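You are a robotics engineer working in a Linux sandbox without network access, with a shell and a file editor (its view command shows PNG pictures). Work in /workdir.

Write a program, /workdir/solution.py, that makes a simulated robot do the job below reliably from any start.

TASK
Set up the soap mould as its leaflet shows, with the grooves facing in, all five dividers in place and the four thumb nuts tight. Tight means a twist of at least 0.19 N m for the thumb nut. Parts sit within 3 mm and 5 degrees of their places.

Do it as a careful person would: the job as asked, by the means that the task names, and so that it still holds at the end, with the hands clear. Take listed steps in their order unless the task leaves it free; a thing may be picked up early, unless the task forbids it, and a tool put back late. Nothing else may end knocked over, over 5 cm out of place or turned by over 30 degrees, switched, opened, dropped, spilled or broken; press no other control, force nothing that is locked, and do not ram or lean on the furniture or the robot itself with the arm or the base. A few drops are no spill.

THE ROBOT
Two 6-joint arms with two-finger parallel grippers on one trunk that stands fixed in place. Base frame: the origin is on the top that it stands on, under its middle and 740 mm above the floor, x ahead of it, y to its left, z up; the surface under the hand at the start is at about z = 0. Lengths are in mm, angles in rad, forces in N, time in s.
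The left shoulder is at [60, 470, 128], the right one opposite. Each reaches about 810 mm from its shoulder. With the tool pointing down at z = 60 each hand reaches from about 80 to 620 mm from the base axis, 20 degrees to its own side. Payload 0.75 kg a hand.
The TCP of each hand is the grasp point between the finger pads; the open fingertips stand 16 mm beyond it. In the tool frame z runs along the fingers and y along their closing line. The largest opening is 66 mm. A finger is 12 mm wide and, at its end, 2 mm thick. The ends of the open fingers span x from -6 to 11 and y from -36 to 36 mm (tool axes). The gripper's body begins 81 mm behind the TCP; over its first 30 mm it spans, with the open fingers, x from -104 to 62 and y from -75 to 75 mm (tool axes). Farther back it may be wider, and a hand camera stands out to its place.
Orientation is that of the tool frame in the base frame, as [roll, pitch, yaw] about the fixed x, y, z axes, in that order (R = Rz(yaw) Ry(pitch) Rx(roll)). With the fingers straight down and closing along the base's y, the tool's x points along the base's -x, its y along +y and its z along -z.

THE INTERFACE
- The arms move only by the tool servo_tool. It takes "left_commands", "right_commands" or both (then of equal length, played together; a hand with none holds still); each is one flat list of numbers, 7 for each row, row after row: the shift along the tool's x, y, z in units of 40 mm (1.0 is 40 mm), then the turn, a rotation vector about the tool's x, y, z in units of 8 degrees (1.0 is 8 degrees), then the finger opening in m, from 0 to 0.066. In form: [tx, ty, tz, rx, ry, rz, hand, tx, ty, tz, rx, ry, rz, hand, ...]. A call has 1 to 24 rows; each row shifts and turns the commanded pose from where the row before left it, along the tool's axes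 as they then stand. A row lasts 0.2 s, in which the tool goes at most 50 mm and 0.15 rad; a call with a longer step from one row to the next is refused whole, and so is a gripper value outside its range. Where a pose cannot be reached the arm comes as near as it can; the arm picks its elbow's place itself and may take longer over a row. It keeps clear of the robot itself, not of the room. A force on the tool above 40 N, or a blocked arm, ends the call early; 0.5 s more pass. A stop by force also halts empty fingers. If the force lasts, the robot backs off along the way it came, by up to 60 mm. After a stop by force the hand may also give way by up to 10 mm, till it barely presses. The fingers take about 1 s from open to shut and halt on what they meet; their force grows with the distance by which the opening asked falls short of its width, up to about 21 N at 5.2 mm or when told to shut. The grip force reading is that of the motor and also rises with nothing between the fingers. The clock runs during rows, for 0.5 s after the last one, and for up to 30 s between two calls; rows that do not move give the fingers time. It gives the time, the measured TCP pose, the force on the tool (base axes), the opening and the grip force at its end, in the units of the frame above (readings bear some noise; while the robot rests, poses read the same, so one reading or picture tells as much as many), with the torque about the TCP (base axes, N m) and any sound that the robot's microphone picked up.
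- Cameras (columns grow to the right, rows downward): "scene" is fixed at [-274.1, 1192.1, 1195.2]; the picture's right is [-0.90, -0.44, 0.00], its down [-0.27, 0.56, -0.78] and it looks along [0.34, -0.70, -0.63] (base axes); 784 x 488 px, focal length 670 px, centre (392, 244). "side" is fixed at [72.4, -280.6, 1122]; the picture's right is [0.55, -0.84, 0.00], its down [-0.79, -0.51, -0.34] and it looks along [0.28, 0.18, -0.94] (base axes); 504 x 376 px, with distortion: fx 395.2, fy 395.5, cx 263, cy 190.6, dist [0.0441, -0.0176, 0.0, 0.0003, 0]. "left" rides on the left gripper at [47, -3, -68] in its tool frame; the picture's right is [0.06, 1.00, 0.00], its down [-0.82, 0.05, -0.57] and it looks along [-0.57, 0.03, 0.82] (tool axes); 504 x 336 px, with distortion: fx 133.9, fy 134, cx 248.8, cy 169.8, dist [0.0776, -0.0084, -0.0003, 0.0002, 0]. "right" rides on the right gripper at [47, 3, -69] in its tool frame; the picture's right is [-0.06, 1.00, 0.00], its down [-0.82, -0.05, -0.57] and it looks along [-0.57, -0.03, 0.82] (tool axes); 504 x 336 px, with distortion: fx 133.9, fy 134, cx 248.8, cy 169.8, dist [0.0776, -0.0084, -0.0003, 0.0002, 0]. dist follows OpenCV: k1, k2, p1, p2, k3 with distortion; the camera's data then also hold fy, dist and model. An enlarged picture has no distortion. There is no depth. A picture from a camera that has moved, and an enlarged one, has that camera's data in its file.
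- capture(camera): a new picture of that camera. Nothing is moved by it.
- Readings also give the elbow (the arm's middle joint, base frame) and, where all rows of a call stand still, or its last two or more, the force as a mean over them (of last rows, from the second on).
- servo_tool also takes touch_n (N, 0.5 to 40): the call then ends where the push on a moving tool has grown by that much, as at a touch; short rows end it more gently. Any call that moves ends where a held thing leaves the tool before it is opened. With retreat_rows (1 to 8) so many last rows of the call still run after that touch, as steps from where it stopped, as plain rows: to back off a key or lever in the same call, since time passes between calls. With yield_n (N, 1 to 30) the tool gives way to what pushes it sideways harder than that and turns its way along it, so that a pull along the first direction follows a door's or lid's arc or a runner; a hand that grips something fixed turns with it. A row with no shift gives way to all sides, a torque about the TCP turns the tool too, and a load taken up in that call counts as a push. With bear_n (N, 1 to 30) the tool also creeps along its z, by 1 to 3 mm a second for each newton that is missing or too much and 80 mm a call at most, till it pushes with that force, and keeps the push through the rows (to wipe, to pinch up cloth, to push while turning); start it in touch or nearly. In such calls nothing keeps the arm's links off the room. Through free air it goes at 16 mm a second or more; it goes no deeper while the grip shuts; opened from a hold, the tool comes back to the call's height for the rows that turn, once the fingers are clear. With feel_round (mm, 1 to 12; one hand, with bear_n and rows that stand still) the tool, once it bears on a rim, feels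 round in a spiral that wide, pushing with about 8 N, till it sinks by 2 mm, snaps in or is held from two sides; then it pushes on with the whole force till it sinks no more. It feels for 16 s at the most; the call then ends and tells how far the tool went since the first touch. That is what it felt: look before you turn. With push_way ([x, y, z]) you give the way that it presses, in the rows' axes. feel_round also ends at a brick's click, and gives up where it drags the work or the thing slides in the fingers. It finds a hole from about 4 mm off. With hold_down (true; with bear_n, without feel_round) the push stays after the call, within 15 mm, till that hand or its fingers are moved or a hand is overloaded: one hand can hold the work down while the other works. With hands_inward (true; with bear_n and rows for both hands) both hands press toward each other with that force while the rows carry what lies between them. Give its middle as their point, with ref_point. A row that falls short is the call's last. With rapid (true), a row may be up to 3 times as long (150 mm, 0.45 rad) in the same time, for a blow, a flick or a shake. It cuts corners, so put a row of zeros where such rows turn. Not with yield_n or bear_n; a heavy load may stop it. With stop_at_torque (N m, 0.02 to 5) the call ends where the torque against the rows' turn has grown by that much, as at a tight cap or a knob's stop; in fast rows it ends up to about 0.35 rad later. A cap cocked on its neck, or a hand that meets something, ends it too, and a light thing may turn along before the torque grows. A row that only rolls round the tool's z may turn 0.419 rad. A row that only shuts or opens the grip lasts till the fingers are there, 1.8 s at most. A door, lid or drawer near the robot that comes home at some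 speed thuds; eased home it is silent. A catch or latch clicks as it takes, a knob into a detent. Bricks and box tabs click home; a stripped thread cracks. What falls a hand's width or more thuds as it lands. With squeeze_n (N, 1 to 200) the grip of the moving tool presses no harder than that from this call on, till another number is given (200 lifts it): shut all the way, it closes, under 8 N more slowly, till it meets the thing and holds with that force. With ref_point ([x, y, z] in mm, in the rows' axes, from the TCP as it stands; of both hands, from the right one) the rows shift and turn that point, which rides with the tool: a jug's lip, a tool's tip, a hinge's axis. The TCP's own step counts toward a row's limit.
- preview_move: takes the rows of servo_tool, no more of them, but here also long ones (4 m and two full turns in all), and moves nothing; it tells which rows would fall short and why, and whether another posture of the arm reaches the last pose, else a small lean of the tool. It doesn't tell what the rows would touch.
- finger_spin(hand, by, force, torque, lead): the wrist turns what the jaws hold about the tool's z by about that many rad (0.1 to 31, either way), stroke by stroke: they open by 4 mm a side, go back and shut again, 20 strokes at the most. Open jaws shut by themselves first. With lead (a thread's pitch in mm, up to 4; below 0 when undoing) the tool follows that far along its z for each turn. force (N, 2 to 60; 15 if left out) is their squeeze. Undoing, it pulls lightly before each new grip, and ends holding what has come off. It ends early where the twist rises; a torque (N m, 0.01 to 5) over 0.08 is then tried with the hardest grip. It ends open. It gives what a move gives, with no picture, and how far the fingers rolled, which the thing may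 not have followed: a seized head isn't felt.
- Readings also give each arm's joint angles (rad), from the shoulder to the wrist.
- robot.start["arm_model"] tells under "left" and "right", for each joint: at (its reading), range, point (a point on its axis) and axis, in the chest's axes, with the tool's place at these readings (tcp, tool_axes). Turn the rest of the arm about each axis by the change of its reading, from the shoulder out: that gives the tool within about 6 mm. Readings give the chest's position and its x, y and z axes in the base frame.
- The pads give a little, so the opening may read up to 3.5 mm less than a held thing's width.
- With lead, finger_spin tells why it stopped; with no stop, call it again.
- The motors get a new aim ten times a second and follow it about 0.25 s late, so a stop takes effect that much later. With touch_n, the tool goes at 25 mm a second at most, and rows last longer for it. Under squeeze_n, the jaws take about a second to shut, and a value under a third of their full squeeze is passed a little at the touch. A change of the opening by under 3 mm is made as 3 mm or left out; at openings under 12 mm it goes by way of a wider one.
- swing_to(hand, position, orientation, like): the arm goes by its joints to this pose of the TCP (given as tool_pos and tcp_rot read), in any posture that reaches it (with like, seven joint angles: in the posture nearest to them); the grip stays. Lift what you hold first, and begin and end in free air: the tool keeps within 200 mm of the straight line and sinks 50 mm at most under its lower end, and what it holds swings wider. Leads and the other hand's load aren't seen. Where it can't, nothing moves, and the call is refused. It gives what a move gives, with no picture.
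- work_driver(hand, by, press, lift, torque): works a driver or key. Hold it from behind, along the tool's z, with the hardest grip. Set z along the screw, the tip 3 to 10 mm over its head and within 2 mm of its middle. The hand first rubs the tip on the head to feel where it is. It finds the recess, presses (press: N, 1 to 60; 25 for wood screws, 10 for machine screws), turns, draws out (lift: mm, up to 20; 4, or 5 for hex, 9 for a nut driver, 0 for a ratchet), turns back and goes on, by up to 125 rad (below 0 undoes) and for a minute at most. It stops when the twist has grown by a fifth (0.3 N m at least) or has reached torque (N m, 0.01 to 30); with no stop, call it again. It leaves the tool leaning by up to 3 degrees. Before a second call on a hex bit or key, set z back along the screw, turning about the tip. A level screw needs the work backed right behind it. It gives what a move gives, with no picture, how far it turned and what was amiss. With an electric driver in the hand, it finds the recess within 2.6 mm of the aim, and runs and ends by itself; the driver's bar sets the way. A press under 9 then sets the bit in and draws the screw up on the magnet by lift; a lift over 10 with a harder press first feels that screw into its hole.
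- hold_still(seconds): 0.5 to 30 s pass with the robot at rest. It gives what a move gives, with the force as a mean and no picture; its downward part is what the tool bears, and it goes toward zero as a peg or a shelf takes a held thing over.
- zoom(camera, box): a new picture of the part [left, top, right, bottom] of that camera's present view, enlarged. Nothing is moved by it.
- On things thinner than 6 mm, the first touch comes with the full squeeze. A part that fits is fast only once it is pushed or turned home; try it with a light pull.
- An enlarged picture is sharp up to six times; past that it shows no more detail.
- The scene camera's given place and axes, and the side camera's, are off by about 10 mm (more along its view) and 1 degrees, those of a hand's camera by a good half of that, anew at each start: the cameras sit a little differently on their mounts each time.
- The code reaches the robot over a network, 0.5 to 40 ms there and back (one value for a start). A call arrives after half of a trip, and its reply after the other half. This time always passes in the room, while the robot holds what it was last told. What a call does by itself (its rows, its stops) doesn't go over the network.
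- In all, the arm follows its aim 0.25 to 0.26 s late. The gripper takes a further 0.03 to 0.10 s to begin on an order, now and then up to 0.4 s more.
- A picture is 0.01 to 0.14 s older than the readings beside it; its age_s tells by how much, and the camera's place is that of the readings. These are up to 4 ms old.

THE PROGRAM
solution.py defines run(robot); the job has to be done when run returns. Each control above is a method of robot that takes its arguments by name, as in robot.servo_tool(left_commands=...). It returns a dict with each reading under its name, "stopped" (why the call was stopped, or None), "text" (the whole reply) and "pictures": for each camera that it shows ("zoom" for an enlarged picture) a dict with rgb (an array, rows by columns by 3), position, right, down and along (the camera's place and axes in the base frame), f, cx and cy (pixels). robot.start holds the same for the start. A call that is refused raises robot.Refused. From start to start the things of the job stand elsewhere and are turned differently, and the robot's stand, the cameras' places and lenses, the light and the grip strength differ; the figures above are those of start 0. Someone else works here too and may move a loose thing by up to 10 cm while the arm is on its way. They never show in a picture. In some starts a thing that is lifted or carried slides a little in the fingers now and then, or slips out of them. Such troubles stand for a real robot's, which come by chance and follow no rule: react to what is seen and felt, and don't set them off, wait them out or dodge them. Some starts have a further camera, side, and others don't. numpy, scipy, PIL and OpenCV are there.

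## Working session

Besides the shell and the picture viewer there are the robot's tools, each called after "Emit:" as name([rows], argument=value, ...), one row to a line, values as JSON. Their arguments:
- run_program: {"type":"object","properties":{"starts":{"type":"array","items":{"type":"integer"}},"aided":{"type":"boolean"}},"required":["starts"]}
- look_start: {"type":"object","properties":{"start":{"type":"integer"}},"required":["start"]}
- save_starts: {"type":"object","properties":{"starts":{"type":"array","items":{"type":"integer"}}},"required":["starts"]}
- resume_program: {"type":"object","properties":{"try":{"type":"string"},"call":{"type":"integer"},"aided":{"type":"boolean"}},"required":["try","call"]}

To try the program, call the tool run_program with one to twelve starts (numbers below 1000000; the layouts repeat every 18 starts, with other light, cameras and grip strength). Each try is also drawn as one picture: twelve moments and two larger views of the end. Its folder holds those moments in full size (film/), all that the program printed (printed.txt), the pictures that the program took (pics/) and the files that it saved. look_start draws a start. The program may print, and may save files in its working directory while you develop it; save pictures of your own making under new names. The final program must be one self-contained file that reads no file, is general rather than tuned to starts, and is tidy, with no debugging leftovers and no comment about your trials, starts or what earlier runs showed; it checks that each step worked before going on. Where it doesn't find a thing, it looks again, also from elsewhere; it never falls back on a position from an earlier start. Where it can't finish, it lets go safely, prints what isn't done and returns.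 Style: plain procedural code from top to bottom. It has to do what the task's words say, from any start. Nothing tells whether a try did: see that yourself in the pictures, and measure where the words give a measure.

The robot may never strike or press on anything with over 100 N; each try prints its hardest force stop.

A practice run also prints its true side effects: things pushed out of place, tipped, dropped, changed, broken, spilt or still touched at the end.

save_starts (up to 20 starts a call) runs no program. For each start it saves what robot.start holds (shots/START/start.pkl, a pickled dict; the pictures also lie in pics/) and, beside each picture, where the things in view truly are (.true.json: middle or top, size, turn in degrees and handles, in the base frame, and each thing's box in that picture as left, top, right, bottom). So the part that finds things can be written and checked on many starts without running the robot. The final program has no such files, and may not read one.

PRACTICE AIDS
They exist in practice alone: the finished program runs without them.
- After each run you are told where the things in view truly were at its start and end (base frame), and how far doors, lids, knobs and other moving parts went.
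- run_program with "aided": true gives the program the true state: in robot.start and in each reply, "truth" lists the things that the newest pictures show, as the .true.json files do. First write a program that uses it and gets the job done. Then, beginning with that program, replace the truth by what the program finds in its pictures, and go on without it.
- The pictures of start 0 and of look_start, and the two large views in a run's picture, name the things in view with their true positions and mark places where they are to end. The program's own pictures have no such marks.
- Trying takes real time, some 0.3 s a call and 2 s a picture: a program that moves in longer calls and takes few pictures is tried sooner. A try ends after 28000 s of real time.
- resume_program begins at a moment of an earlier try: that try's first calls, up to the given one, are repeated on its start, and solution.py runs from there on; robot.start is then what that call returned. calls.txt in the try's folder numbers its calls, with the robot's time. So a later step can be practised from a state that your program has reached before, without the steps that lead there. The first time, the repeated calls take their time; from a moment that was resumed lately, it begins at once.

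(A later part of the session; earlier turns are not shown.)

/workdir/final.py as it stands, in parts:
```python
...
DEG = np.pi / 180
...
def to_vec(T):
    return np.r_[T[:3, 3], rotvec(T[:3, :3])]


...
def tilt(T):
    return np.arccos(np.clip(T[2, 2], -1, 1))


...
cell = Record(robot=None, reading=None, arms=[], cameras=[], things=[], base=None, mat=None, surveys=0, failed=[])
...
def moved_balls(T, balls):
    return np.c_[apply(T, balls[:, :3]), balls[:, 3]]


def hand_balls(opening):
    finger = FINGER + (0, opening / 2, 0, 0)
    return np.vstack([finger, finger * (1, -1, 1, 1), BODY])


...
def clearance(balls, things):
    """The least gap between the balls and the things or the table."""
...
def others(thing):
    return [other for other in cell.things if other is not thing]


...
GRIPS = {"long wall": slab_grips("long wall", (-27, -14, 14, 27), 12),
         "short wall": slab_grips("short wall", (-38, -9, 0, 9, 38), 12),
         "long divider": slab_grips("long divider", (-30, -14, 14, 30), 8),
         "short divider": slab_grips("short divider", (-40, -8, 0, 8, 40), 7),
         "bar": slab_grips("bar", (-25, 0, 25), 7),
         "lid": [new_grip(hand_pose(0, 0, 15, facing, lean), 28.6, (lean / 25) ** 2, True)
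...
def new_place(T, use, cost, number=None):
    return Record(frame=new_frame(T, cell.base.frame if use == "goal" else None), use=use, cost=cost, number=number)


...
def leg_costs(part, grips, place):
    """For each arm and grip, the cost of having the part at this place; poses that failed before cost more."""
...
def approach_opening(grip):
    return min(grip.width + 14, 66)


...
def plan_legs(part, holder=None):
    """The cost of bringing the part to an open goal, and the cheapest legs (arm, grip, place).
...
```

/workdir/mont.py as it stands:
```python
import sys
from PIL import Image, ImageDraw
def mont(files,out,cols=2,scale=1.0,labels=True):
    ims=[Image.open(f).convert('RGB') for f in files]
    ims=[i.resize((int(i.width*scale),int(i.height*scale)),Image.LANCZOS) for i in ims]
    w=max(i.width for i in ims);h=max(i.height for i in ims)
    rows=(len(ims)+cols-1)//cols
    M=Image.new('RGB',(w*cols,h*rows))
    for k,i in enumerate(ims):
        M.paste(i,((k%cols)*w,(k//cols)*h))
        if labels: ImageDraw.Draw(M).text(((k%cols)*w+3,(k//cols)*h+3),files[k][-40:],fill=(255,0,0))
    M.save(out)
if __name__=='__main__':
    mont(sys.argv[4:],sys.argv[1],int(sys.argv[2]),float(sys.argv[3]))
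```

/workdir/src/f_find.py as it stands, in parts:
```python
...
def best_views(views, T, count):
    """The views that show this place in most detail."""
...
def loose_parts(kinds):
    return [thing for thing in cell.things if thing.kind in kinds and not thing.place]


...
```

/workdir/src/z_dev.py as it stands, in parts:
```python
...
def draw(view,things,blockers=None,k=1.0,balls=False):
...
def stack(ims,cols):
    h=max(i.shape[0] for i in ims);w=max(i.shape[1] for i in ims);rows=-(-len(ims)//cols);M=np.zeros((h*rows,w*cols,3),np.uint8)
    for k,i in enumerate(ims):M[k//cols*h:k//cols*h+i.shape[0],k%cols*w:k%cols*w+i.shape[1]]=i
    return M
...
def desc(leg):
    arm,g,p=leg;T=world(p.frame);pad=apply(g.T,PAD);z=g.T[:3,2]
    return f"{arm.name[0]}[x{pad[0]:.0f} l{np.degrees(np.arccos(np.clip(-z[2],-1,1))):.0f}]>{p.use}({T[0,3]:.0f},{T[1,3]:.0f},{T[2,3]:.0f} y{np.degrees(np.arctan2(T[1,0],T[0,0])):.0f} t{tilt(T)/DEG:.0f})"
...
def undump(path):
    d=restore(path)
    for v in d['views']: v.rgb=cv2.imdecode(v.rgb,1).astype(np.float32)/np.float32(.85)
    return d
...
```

```bash
cd /workdir && cat src/i_main.py src/z_dev.py
```

```text
# ---------------------------------------------------------------- the job

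def get_ready(robot):
    """Find the mould, calibrate both arms against it and find the parts; tells whether the mould was found."""
    start = robot.start
    cell.robot = robot
    cell.arms = [new_arm(start, name) for name in ("left", "right")]
    cell.cameras = [new_camera(name, picture, new_frame(camera_pose(picture)))
                    for name, picture in start["pictures"].items() if name in ("scene", "side")]
    note_reading(start)
    place = find_base()
    if place is None:
        return False
    settle_on_base(place)
    for arm in cell.arms:
        calibrate(arm)
        park(arm)
    look_around()
    return True


def carry_on(arm):
    """Take the part that this arm holds to the end of its leg."""
    part = arm.load
    if not check_load(arm) and arm.load:
        rise(arm, 40)
        if not check_load(arm) and arm.load:
            put_aside(arm)
    if not arm.load:
        return
    _, legs = plan_legs(part, arm)
    print("CARRY", part.kind, round(_, 1), *map(desc, legs))  #D
    if not legs:
        put_aside(arm)
    elif legs[0][2].use == "air":
        hand_over(arm, legs[0][2], legs[1][1])
    elif legs[0][2].use == "rest":
        set_down(arm, legs[0][2])
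    else:
        insert(arm, legs[0][2])


def look_again(kind):
    """Look around, and count the parts of this kind that turn out to sit in their places."""
    look_around(kind)
    for part in loose_parts([kind]):
        for place in open_goals(kind):
            if not part.place and sits_in(part, place):
                count_as_placed(part, place, nearest_arm(part.frame.T[:3, 3]))


def fetch(kind):
    """Pick up the loose part of this kind that is easiest to place; without one, look again."""
    for nut in loose_parts([kind]) if kind == "nut" else ():
        if not nut.examined:
            return examine(nut)
    plans = [(*plan_legs(part), part) for part in loose_parts([kind])]
    _, legs, part = min(plans, key=lambda plan: plan[0], default=(np.inf, [], None))
    if legs:
        print("PLAN", kind, part.frame.T[:3, 3], round(_, 1), *map(desc, legs))  #D
        take(legs[0][0], part, legs[0][1])
    else:
        look_again(kind)


def do_step(kind):
    """Place all parts of one kind, looking around again whenever one is lost; tells whether they are in place."""
    surveys = cell.surveys
    for _ in range(14 + 12 * len(JOB[kind])):
        if not open_numbers(kind) or cell.surveys > surveys + 8:
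            break
        known, holders = len(cell.things), [arm for arm in cell.arms if arm.load]
        if holders:
            carry_on(holders[0])
        else:
            fetch(kind)
        if len(cell.things) < known and not any(arm.load for arm in cell.arms):
            look_again(kind)
        checkpoint(kind)  #D
    return not open_numbers(kind)


def placed_nuts():
    return [thing for thing in cell.things if thing.kind == "nut" and thing.place]


def set_up_mould():
    for kind in JOB:
        if not do_step(kind) and kind != "nut":
            return
    for round_number in range(3):
        for nut in placed_nuts():
            if round_number == 0 or nut.twist <= TIGHT:
                go_over(nut)
        if missing("nut"):
            look_again("nut")
            do_step("nut")


def take_hands_clear():
    for arm in cell.arms:
        if arm.load:
            put_aside(arm)
        park(arm)


def report():
    undone = [f"{len(open_numbers(kind))} x {kind} not in place" for kind in JOB if open_numbers(kind)]
    undone += [f"a nut took only {nut.twist:.2f} N m" for nut in placed_nuts() if nut.twist < 0.19]
    print("Not done: " + "; ".join(undone) if undone else "The mould is set up.")
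    print("Twists of the nuts, N m:", *(f"{nut.twist:.2f}" for nut in placed_nuts()))


def run(robot):
    try:
        if get_ready(robot):
            set_up_mould()
        else:
            print("The mould's base was not found.")
    except robot.Refused as refusal:
        print("A move was refused:", refusal)
    try:
        take_hands_clear()
    except robot.Refused as refusal:
        print("The hands could not be taken clear:", refusal)
    report()

# ---------------------------------------------------------------- dev
import pickle,os,time,sys
np.set_printoptions(precision=2,suppress=True,linewidth=170)
DEV=Record(calls=0,n=0,t0=time.time(),pics=True,truth=None,all={},oracle=False,misses=0)
def draw(view,things,blockers=None,k=1.0,balls=False):
    im=cv2.resize(np.clip(view.rgb*min(2,110/view.rgb.mean()),0,255).astype(np.uint8)[...,::-1],None,fx=k,fy=k,interpolation=cv2.INTER_CUBIC)
    for t in things:
        for sh in t.shapes:
            s=seen_edges(view,t,sh,blockers if blockers is not None else cell.things)
            for p,r in zip(s.uv,s.rim):
                cv2.circle(im,tuple(np.round(((p+.5)*k-.5)*16).astype(int)),9,(0,255,0) if r else (255,0,255),-1,cv2.LINE_AA,4)
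    if balls:
        u,v=np.meshgrid(np.arange(0,view.size[0],6),np.arange(0,view.size[1],6));uv=np.c_[u.ravel(),v.ravel()]
        h=hidden(view,apply(world(view.frame),np.c_[(uv-view.centre)/view.f,np.ones(len(uv))]*3000),[])
        for p in uv[h]: cv2.circle(im,tuple((p*k).astype(int)),1,(0,0,255),-1)
    return im
def stack(ims,cols):
    h=max(i.shape[0] for i in ims);w=max(i.shape[1] for i in ims);rows=-(-len(ims)//cols);M=np.zeros((h*rows,w*cols,3),np.uint8)
    for k,i in enumerate(ims):M[k//cols*h:k//cols*h+i.shape[0],k%cols*w:k%cols*w+i.shape[1]]=i
    return M
U=np.r_[1,1,1,DEG,DEG,DEG]
def show(tag,arm,views,things,part=None):
    DEV.n+=1
    txt=f"[{DEV.n} c{DEV.calls}] {tag} "+' '.join(f"{t.kind}:{t.match:.2f}/{t.shown}" for t in things if t.shown and (t.place is None or t.match<.2))
    if arm: txt+=f" {arm.name} d{(to_vec(inv(arm.frame.mean)@arm.frame.T)/U).round(1)}"
    if part: txt+=f" part d{(to_vec(inv(part.frame.mean)@part.frame.T)/U).round(1)}"
    print(txt)
    if DEV.pics:
        os.makedirs('o',exist_ok=True)
        cv2.imwrite(f'o/{DEV.n:03d}.jpg',stack([draw(v,things,k=620/v.size[0]) for v in views[:6]],min(len(views),3) if len(views)!=4 else 2),[cv2.IMWRITE_JPEG_QUALITY,88])
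class Counted:
    def __init__(s,robot): sys.stdout=open('log.txt','w',buffering=1);s.r=robot;s.start=robot.start;s.Refused=robot.Refused
    def __getattr__(s,n):
        f=getattr(s.r,n)
        def g(**k):
            r=f(**k);DEV.calls+=1
            if r.get('truth'): DEV.truth=r['truth'];DEV.all.update({(t['name'],tuple(t['centre'])):t for t in r['truth']})
            return r
        return g
def pack(views): return [Record(**{**vars(v),'rgb':v.rgb.astype(np.float16)}) for v in views]
def unpack(views): return [Record(**{**vars(v),'rgb':v.rgb.astype(np.float32)}) for v in views]
def checkpoint(name,**extra):
    note_reading(cell.robot.hold_still(seconds=0.5))
    state={k:v for k,v in vars(cell).items() if k!='robot'};f=os.path.abspath(f'ck_{DEV.calls}.pkl')
    pickle.dump(dict(cell=state,calls=DEV.calls,n=DEV.n,name=name,**extra),open(f,'wb'));print('CHECKPOINT',name,'call',DEV.calls,'t',cell.reading['clock'],'real',round(time.time()-DEV.t0),'cpu',round(time.process_time()))
    open('/workdir/cks.txt','a').write(f+' '+' '.join(map(str,ck_key(cell.reading)))+'\n')
def ck_key(r): return [r['clock'],*r['left_tool_pos'],*r['right_tool_pos']]
def find_ck(start):
    k=os.getcwd().split('_start')[1].split('_')[0]
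    L=[l.split() for l in open('/workdir/cks.txt') if f'_start{k}/' in l or f'_start{k}_' in l]
    best=min(L[::-1],key=lambda l:abs(np.array(l[1:],float)-ck_key(start)).sum());print('RESUME',best,ck_key(start));return best[0]
def restore(path,robot=None):
    d=pickle.load(open(path,'rb'));vars(cell).update(d['cell']);cell.robot=robot;DEV.calls=d['calls'];DEV.n=d['n']
    for t in cell.things:
        t.shapes=SHAPES[t.kind];t.examined=getattr(t,"examined",False)
        if hasattr(t,'goal'):
            t.place=None
            if t.goal is not None: t.place=new_place(JOB[t.kind][t.goal],'goal',0,t.goal);t.frame.parent=cell.things[0].frame
            del t.goal
    cell.base,cell.mat=cell.things[:2]
    return d
NAME={'long mould wall':'long wall','short mould wall':'short wall','clamp bar':'bar','mould lid':'lid','thumb nut':'nut'}
def truth(i):
    import glob,json
    T={}
    for f in glob.glob(f'/workdir/shots/{i%18}/pics/*.true.json'):
        for t in json.load(open(f))['things']: T[(t['name'],tuple(t['centre']))]=t
    y0=[t['centre'][1] for t in T.values() if t['name']=='long divider'][0]+300
    return [(NAME.get(t['name'],t['name']),pose(np.array(t['centre'])-(313,y0,0),turn(Z*t['yaw']*DEG)),t['tilt']) for k,t in sorted(T.items())]
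def add_truth(i):
    for k,T,t in truth(i):
        if t>10 and k!='nut': T=T@pose(R=turn(t*DEG*X))
        cell.things.append(new_thing(k,T))
def desc(leg):
    arm,g,p=leg;T=world(p.frame);pad=apply(g.T,PAD);z=g.T[:3,2]
    return f"{arm.name[0]}[x{pad[0]:.0f} l{np.degrees(np.arccos(np.clip(-z[2],-1,1))):.0f}]>{p.use}({T[0,3]:.0f},{T[1,3]:.0f},{T[2,3]:.0f} y{np.degrees(np.arctan2(T[1,0],T[0,0])):.0f} t{tilt(T)/DEG:.0f})"
def start_no(): return int(os.getcwd().split('_start')[1].split('_')[0])
def true_things(L=None):
    y0=[0,0,0,0,-100,-100,0,-50,0,-100,0,50,0,0,0,0,-100,-100][start_no()%18]-5-100*(start_no()%18==0)
    return [(NAME.get(t['name'],t['name']),np.array(t['centre'])-(313,y0,0),t['yaw'],t['tilt']) for t in L or DEV.truth or []]
def true_of(part):
    c=[e for e in true_things() if e[0]==part.kind]
    if not c: return 'no truth'
    F=world(part.frame);k,p,y,t=min(c,key=lambda e:norm(e[1]-F[:3,3]))
    return f"truth {p} y{y:.0f} t{t} est-truth {(F[:3,3]-p).round(1)} y{np.degrees(np.arctan2(F[1,0],F[0,0])):.1f} t{tilt(F)/DEG:.1f}"
def compare(views=None,kind=None):
    for p in loose_parts(JOB):
        s=true_of(p)
        if s!='no truth' and min(norm(e[1]-world(p.frame)[:3,3]) for e in true_things() if e[0]==p.kind)>4: print('  COMPARE',p.kind,round(p.match,2),s)
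    print('  missing',[k for k in JOB if missing(k)])
    if DEV.oracle and kind:
        T=true_things(list(DEV.all.values()));bad=[p for p in loose_parts([kind]) if min([norm(e[1]-p.frame.T[:3,3]) for e in T if e[0]==kind]+[99])>9]
        DEV.misses=DEV.misses+1 if bad or missing(kind) else 0
        print('  RESULT',kind,'bad' if bad else 'missing' if missing(kind) else 'ok',DEV.misses,[(e[1].tolist(),e[2],e[3]) for e in T if e[0]==kind])
        if DEV.misses>=2:
            DEV.misses=0;cell.things=[t for t in cell.things if not any(t is b for b in bad)]
            for e in T:
                if e[0]==kind and missing(kind) and all(norm(world(t.frame)[:3,3]-e[1])>9 for t in cell.things if t.kind==kind):
                    g=true_pose(views,e);cell.things.append(g);print('  ORACLE',kind,e[1:],round(g.match,2))
def true_pose(views,e):
    G=[]
    for phi in range(0,360,20) if e[3]>3 else [0]:
        R=turn(e[3]*DEG*np.array([np.cos(phi*DEG),np.sin(phi*DEG),0]));h=np.array([-np.sin(e[2]*DEG),np.cos(e[2]*DEG),0]);x=unit(np.cross(h,R[:,2]))
        x=x*np.sign(x@np.array([h[1],-h[0],0])+1e-9)
        G.append(try_pose(views,e[0],pose(e[1],np.c_[x,np.cross(R[:,2],x),R[:,2]]),1.5,5,8,cell.things))
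    return max(G,key=lambda g:g.match)
def dump(views,kind):
    os.makedirs('s',exist_ok=True)
    V=[Record(**{**vars(v),'rgb':cv2.imencode('.jpg',np.clip(v.rgb*.85+.5,0,255).astype(np.uint8),[cv2.IMWRITE_JPEG_QUALITY,98,cv2.IMWRITE_JPEG_SAMPLING_FACTOR,cv2.IMWRITE_JPEG_SAMPLING_FACTOR_444])[1]}) for v in views]
    pickle.dump(dict(cell={k:v for k,v in vars(cell).items() if k!='robot'},views=V,kind=kind,truth=true_things(list(DEV.all.values())),calls=DEV.calls,n=DEV.n),open(f's/{DEV.calls:04d}.pkl','wb'))
    print('  DUMP',DEV.calls)
def undump(path):
    d=restore(path)
    for v in d['views']: v.rgb=cv2.imdecode(v.rgb,1).astype(np.float32)/np.float32(.85)
    return d
_overview=overview
def overview():
    DEV.all={};return _overview()
```

```bash
cd /workdir && for d in runs/034_start*; do echo "=== $d $(grep END $d/log.txt)"; grep -E "DROP|RESULT|ORACLE|LOST|CHANGED|STOPPED|DUMP" $d/log.txt | cut -c1-150 | tail -14; done
```

```text
=== runs/034_start1003 END call 2197 t 2619.4 real 3100 cpu 315
  DUMP 1917
  RESULT bar ok 0 [([115.0, 22.0, 16.0], -89.0, 180), ([-76.0, 1.0, 83.0], 90.0, 0)]
  DUMP 1963
  RESULT bar ok 0 [([115.0, 22.0, 16.0], -89.0, 180), ([-76.0, 1.0, 83.0], 90.0, 0)]
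  DUMP 2009
  RESULT bar ok 0 [([115.0, 22.0, 16.0], -89.0, 180), ([-76.0, 1.0, 83.0], 90.0, 0)]
  DUMP 2057
  RESULT bar ok 0 [([115.0, 22.0, 16.0], -89.0, 180), ([-76.0, 1.0, 83.0], 90.0, 0)]
  DUMP 2103
  RESULT bar ok 0 [([115.0, 22.0, 16.0], -89.0, 180), ([-76.0, 1.0, 83.0], 90.0, 0)]
  DUMP 2149
  RESULT bar ok 0 [([115.0, 22.0, 16.0], -89.0, 180), ([-76.0, 1.0, 83.0], 90.0, 0)]
  DUMP 2196
  RESULT bar ok 0 [([115.0, 22.0, 16.0], -89.0, 180), ([-76.0, 1.0, 83.0], 90.0, 0)]
=== runs/034_start1009 END call 603 t 692.3 real 831 cpu 95
  DUMP 321
  RESULT long wall ok 0 [([117.0, -3.0, 18.0], -90.0, 90), ([76.0, 1.0, 47.0], 90.0, 0)]
  DUMP 369
  RESULT long wall ok 0 [([117.0, -3.0, 18.0], -90.0, 90), ([76.0, 1.0, 47.0], 90.0, 0)]
  DUMP 415
  RESULT long wall ok 0 [([117.0, -3.0, 18.0], -90.0, 90), ([76.0, 1.0, 47.0], 90.0, 0)]
  DUMP 461
  RESULT long wall ok 0 [([117.0, -3.0, 18.0], -90.0, 90), ([76.0, 1.0, 47.0], 90.0, 0)]
  DUMP 508
  RESULT long wall ok 0 [([117.0, -3.0, 18.0], -90.0, 90), ([76.0, 1.0, 47.0], 90.0, 0)]
  DUMP 554
  RESULT long wall ok 0 [([117.0, -3.0, 18.0], -90.0, 90), ([76.0, 1.0, 47.0], 90.0, 0)]
  DUMP 602
  RESULT long wall ok 0 [([117.0, -3.0, 18.0], -90.0, 90), ([76.0, 1.0, 47.0], 90.0, 0)]
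=== runs/034_start1014 END call 2401 t 2823.7 real 3225 cpu 331
  DUMP 2122
  RESULT bar ok 0 [([-75.0, 1.0, 83.0], 90.0, 0), ([74.0, 147.0, 16.0], 180.0, 0)]
  DUMP 2168
  RESULT bar ok 0 [([-75.0, 1.0, 83.0], 90.0, 0), ([74.0, 147.0, 16.0], 180.0, 0)]
  DUMP 2214
  RESULT bar ok 0 [([-75.0, 1.0, 83.0], 90.0, 0), ([74.0, 147.0, 16.0], 180.0, 0)]
  DUMP 2260
  RESULT bar ok 0 [([-75.0, 1.0, 83.0], 90.0, 0), ([74.0, 147.0, 16.0], 180.0, 0)]
  DUMP 2308
  RESULT bar ok 0 [([-75.0, 1.0, 83.0], 90.0, 0), ([74.0, 147.0, 16.0], 180.0, 0)]
  DUMP 2354
  RESULT bar ok 0 [([-75.0, 1.0, 83.0], 90.0, 0), ([74.0, 147.0, 16.0], 180.0, 0)]
  DUMP 2400
  RESULT bar ok 0 [([-75.0, 1.0, 83.0], 90.0, 0), ([74.0, 147.0, 16.0], 180.0, 0)]
=== runs/034_start1015 END call 853 t 998.7 real 1173 cpu 142
  DUMP 573
  RESULT short wall ok 0 [([1.0, -113.0, 52.0], 0.0, 0), ([-22.0, -148.0, 29.0], 0.0, 62)]
  DUMP 619
  RESULT short wall ok 0 [([1.0, -113.0, 52.0], 0.0, 0), ([-22.0, -148.0, 29.0], 0.0, 62)]
  DUMP 666
  RESULT short wall ok 0 [([1.0, -113.0, 52.0], 0.0, 0), ([-22.0, -148.0, 29.0], 0.0, 62)]
  DUMP 712
  RESULT short wall ok 0 [([1.0, -113.0, 52.0], 0.0, 0), ([-22.0, -148.0, 29.0], 0.0, 62)]
  DUMP 759
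  RESULT short wall ok 0 [([1.0, -113.0, 52.0], 0.0, 0), ([-22.0, -148.0, 29.0], 0.0, 62)]
  DUMP 806
  RESULT short wall ok 0 [([1.0, -113.0, 52.0], 0.0, 0), ([-22.0, -148.0, 29.0], 0.0, 62)]
  DUMP 852
  RESULT short wall ok 0 [([1.0, -113.0, 52.0], 0.0, 0), ([-22.0, -148.0, 29.0], 0.0, 62)]
=== runs/034_start80 END call 1086 t 1214.5 real 1341 cpu 154
  DUMP 788
  RESULT short wall ok 0 [([0.0, 115.0, 52.0], -180.0, 0), ([31.0, -263.0, 23.0], 0.0, 77)]
  DUMP 837
  RESULT short wall ok 0 [([0.0, 115.0, 52.0], -180.0, 0), ([31.0, -263.0, 23.0], 0.0, 77)]
  DUMP 888
  RESULT short wall ok 0 [([0.0, 115.0, 52.0], -180.0, 0), ([31.0, -263.0, 23.0], 0.0, 77)]
  DUMP 937
  RESULT short wall ok 0 [([0.0, 115.0, 52.0], -180.0, 0), ([31.0, -263.0, 23.0], 0.0, 77)]
  DUMP 986
  RESULT short wall ok 0 [([0.0, 115.0, 52.0], -180.0, 0), ([31.0, -263.0, 23.0], 0.0, 77)]
  DUMP 1036
  RESULT short wall ok 0 [([0.0, 115.0, 52.0], -180.0, 0), ([31.0, -263.0, 23.0], 0.0, 77)]
  DUMP 1085
  RESULT short wall ok 0 [([0.0, 115.0, 52.0], -180.0, 0), ([31.0, -263.0, 23.0], 0.0, 77)]
=== runs/034_start81 END call 2309 t 2679.6 real 3249 cpu 421
   LOST bar
  DUMP 1991
  RESULT bar ok 0 [([3.0, 77.0, 94.0], -91.0, 14), ([162.0, 295.0, 16.0], -90.0, 0)]
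   LOST bar
  DUMP 2113
  RESULT bar bad 1 [([3.0, 77.0, 94.0], -91.0, 14), ([-75.0, -1.0, 83.0], -90.0, 0)]
   LOST bar
  DUMP 2170
  RESULT bar ok 0 [([3.0, 77.0, 94.0], -91.0, 14), ([-75.0, -1.0, 83.0], -90.0, 0)]
   DROP bar [ 51.  34. 138.]
   LOST bar
  DUMP 2248
  RESULT bar bad 1 [([50.0, 34.0, 83.0], -89.0, 0), ([-75.0, -1.0, 83.0], -90.0, 0)]
   CHANGED 10.033410024771202 0.2227099071821455 truth [50. 34. 83.] y-89 t0 est-truth [-0.2 -1.1 -0. ] y90.6 t0.6
=== runs/034_start82 END call 1374 t 1365.5 real 1678 cpu 194
   CHANGED 39.687596876056006 0.008181779322911356 truth [  50. -197.   35.] y79 t7 est-truth [ 0.4 -1.   1.1] y78.6 t7.2
   CHANGED 39.77042665926188 0.006468673208985677 truth [  50. -197.   35.] y79 t7 est-truth [ -7.9 -39.6  -4.1] y78.6 t7.1
   CHANGED 39.685665090094865 0.006663107437250007 truth [  50. -197.   35.] y79 t7 est-truth [ 0.3 -1.1  1.1] y78.6 t7.2
   CHANGED 39.86713155737133 0.011279127510682899 truth [  50. -197.   35.] y79 t7 est-truth [ -7.8 -39.7  -4.3] y78.6 t7.2
   CHANGED 39.901708803683015 0.010944207682135254 truth [  50. -197.   35.] y79 t7 est-truth [ 0.3 -1.1  1.2] y78.6 t7.2
   CHANGED 39.63892479780934 0.01006544428785706 truth [  50. -197.   35.] y79 t7 est-truth [ -8.  -39.5  -4. ] y78.6 t7.1
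   CHANGED 39.710891211124796 0.010253968534638969 truth [  50. -197.   35.] y79 t7 est-truth [ 0.3 -1.   1.3] y78.6 t7.1
   CHANGED 39.72420435955483 0.010369264191976415 truth [  50. -197.   35.] y79 t7 est-truth [ -8.  -39.5  -4. ] y78.5 t7.1
   CHANGED 39.700511243810226 0.009973081763563168 truth [  50. -197.   35.] y79 t7 est-truth [ 0.3 -1.   1.2] y78.6 t7.2
   CHANGED 39.809042514043725 0.00298411128925308 truth [  50. -197.   35.] y79 t7 est-truth [ -7.8 -39.6  -4. ] y78.6 t7.1
   CHANGED 39.8394100808819 0.0040321971644972105 truth [  50. -197.   35.] y79 t7 est-truth [ 0.4 -1.   1.2] y78.6 t7.3
   CHANGED 39.774044241923065 0.009414140134048348 truth [  50. -197.   35.] y79 t7 est-truth [ -7.9 -39.5  -4.1] y78.6 t7.1
   CHANGED 39.74593538748548 0.008653725897075876 truth [  50. -197.   35.] y79 t7 est-truth [ 0.3 -1.   1.2] y78.6 t7.2
   CHANGED 39.60683587493321 0.01530004865182922 truth [  50. -197.   35.] y79 t7 est-truth [ -8.  -39.5  -3.3] y78.6 t7.3
=== runs/034_start83 END call 623 t 669.8 real 802 cpu 91
  DUMP 324
  RESULT long wall ok 0 [([127.0, -6.0, 18.0], -93.0, 90), ([76.0, -1.0, 47.0], 90.0, 0)]
  DUMP 374
  RESULT long wall ok 0 [([127.0, -6.0, 18.0], -93.0, 90), ([76.0, -1.0, 47.0], 90.0, 0)]
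  DUMP 424
  RESULT long wall ok 0 [([127.0, -6.0, 18.0], -93.0, 90), ([76.0, -1.0, 47.0], 90.0, 0)]
  DUMP 473
  RESULT long wall ok 0 [([127.0, -6.0, 18.0], -93.0, 90), ([76.0, -1.0, 47.0], 90.0, 0)]
  DUMP 523
  RESULT long wall ok 0 [([127.0, -6.0, 18.0], -93.0, 90), ([76.0, -1.0, 47.0], 90.0, 0)]
  DUMP 572
  RESULT long wall ok 0 [([127.0, -6.0, 18.0], -93.0, 90), ([76.0, -1.0, 47.0], 90.0, 0)]
  DUMP 622
  RESULT long wall ok 0 [([127.0, -6.0, 18.0], -93.0, 90), ([76.0, -1.0, 47.0], 90.0, 0)]
=== runs/034_start99991 END call 1069 t 1253.0 real 1386 cpu 141
  DUMP 790
  RESULT long divider ok 0 [([-24.0, 1.0, 43.0], -90.0, 0), ([117.0, -64.0, 12.0], -90.0, 90)]
  DUMP 836
  RESULT long divider ok 0 [([-24.0, 1.0, 43.0], -90.0, 0), ([117.0, -64.0, 12.0], -90.0, 90)]
  DUMP 884
  RESULT long divider ok 0 [([-24.0, 1.0, 43.0], -90.0, 0), ([117.0, -64.0, 12.0], -90.0, 90)]
  DUMP 930
  RESULT long divider ok 0 [([-24.0, 1.0, 43.0], -90.0, 0), ([117.0, -64.0, 12.0], -90.0, 90)]
  DUMP 976
  RESULT long divider ok 0 [([-24.0, 1.0, 43.0], -90.0, 0), ([117.0, -64.0, 12.0], -90.0, 90)]
  DUMP 1022
  RESULT long divider ok 0 [([-24.0, 1.0, 43.0], -90.0, 0), ([117.0, -64.0, 12.0], -90.0, 90)]
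  DUMP 1068
  RESULT long divider ok 0 [([-24.0, 1.0, 43.0], -90.0, 0), ([117.0, -64.0, 12.0], -90.0, 90)]
```

```bash
cd /workdir && cat dev.py && cat > v/p1.py <<'EOF'
import sys,glob
exec(open('dev.py').read())
for s in sys.argv[1:]:
    f=sorted(glob.glob(f'runs/034_start{s}/s/*.pkl'))[-1]
    d=undump(f);kind=d['kind'];views=d['views']
    print('==',s,kind)
    for part in loose_parts([kind]):
        T=part.frame.T
        print(' part',to_vec(T)/U, 'tilt',tilt(T)/DEG)
        place=new_place(T,'start',np.inf);grips=GRIPS[kind]
        cost=np.array(leg_costs(part,grips,place))
        print('  reach ok',np.isfinite(cost).sum(1))
        out=[]
        for a in (0,1):
            for g in np.flatnonzero(np.isfinite(cost[a])):
                G=T@grips[g].T
                balls=moved_balls(G,hand_balls(approach_opening(grips[g])))
                cl=[(round(min(clearance(balls+(0,0,h,0),[t]) for h in (1,24)),1),t.kind) for t in others(part)]
                out.append((min(cl),a,g))
        out.sort(reverse=True);print('  best clearances',out[:4])
        t=time.time();c,legs=plan_legs(part);print('  plan',c,[desc(l) for l in legs],time.time()-t)
        V=best_views(views,T,2)
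        cv2.imwrite(f'/tmp/p_{s}.jpg',stack([draw(v,cell.things,k=600/v.size[0]) for v in V],2))
EOF
python v/p1.py 1003 1009 1014 1015 80 83 99991 82 && python mont.py /tmp/m.jpg 2 0.75 /tmp/p_1003.jpg /tmp/p_1009.jpg /tmp/p_1014.jpg /tmp/p_1015.jpg /tmp/p_80.jpg /tmp/p_83.jpg /tmp/p_99991.jpg /tmp/p_82.jpg
```

```text
import glob,json,sys
for _f in sorted(glob.glob('/workdir/src/*.py')): exec(compile(open(_f).read(),_f,'exec'))
def load(i):
    d=restore(f'/workdir/runs/{"010" if i<9 else "011"}_start{i}/ck_survey.pkl');return unpack(d['views'])
== 1003 bar
 part [114.92  22.37  16.58   0.62   0.79  90.83] tilt 0.9063271551422633
  reach ok [38 31]
  best clearances [((np.float64(-9.2), 'lid'), 1, np.int64(8)), ((np.float64(-9.3), 'lid'), 1, np.int64(18)), ((np.float64(-9.4), 'lid'), 1, np.int64(7)), ((np.float64(-9.6), 'lid'), 1, np.int64(34))]
  plan inf [] 0.6447944641113281
== 1009 long wall
 part [117.    -3.01  17.6   69.05 -69.43 -69.44] tilt 89.91444005085877
  reach ok [45 50]
  best clearances [((np.float64(-14.3), 'long wall'), 1, np.int64(409)), ((np.float64(-14.3), 'long wall'), 1, np.int64(383)), ((np.float64(-14.3), 'long wall'), 1, np.int64(370)), ((np.float64(-14.3), 'long wall'), 0, np.int64(331))]
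  plan inf [] 1.3232085704803467
== 1014 bar
 part [ 73.24 146.53  15.95  -0.45  -0.67   0.06] tilt 0.8025741848024336
  reach ok [75  0]
  best clearances [((np.float64(-1.1), 'base'), 0, np.int64(76)), ((np.float64(-1.2), 'base'), 0, np.int64(75)), ((np.float64(-1.2), 'base'), 0, np.int64(74)), ((np.float64(-1.6), 'base'), 0, np.int64(53))]
  plan inf [] 0.751889705657959
== 1015 short wall
 part [ -22.28 -148.71   28.46  -62.25    0.13    0.02] tilt 62.2538893787255
  reach ok [ 0 60]
  best clearances [((np.float64(-6.7), 'short wall'), 1, np.int64(238)), ((np.float64(-6.7), 'short wall'), 1, np.int64(212)), ((np.float64(-6.8), 'short wall'), 1, np.int64(242)), ((np.float64(-6.8), 'short wall'), 1, np.int64(241))]
  plan inf [] 1.0179016590118408
== 80 short wall
 part [  31.72 -263.1    23.5    76.91   -0.15    0.36] tilt 76.90707161392163
  reach ok [  0 130]
  best clearances [((np.float64(-2.9), 'short divider'), 1, np.int64(519)), ((np.float64(-2.9), 'short divider'), 1, np.int64(499)), ((np.float64(-3.0), 'short divider'), 1, np.int64(518)), ((np.float64(-3.0), 'short divider'), 1, np.int64(514))]
  plan inf [] 1.9409780502319336
== 83 long wall
 part [127.87  -6.92  16.95 -66.9   70.87 -71.95] tilt 88.96149499709196
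  reach ok [56 37]
  best clearances [((np.float64(-7.5), 'long wall'), 0, np.int64(123)), ((np.float64(-7.7), 'long wall'), 0, np.int64(110)), ((np.float64(-8.1), 'long wall'), 0, np.int64(149)), ((np.float64(-8.4), 'long wall'), 0, np.int64(136))]
  plan inf [] 1.349106788635254
== 99991 long divider
 part [116.72 -64.    12.11  70.52  69.89  68.62] tilt 91.27004064750943
  reach ok [27 66]
  best clearances [((np.float64(-9.3), 'short wall'), 1, np.int64(325)), ((np.float64(-12.7), 'short wall'), 1, np.int64(324)), ((np.float64(-12.8), 'long wall'), 0, np.int64(412)), ((np.float64(-12.9), 'long wall'), 1, np.int64(409))]
  plan inf [] 1.3250396251678467
== 82 short divider
 part [  22.82 -197.8    34.7     5.62   -5.12   70.53] tilt 7.131664169047701
  reach ok [  0 128]
  best clearances [((np.float64(32.4), 'mat'), 1, np.int64(98)), ((np.float64(32.4), 'mat'), 1, np.int64(83)), ((np.float64(32.0), 'mat'), 1, np.int64(97)), ((np.float64(31.9), 'mat'), 1, np.int64(84))]
  plan 0.0077365484377568405 ['r[x0 l0]>goal(-1,-1,43 y-0 t0)'] 0.0724039077758789
```

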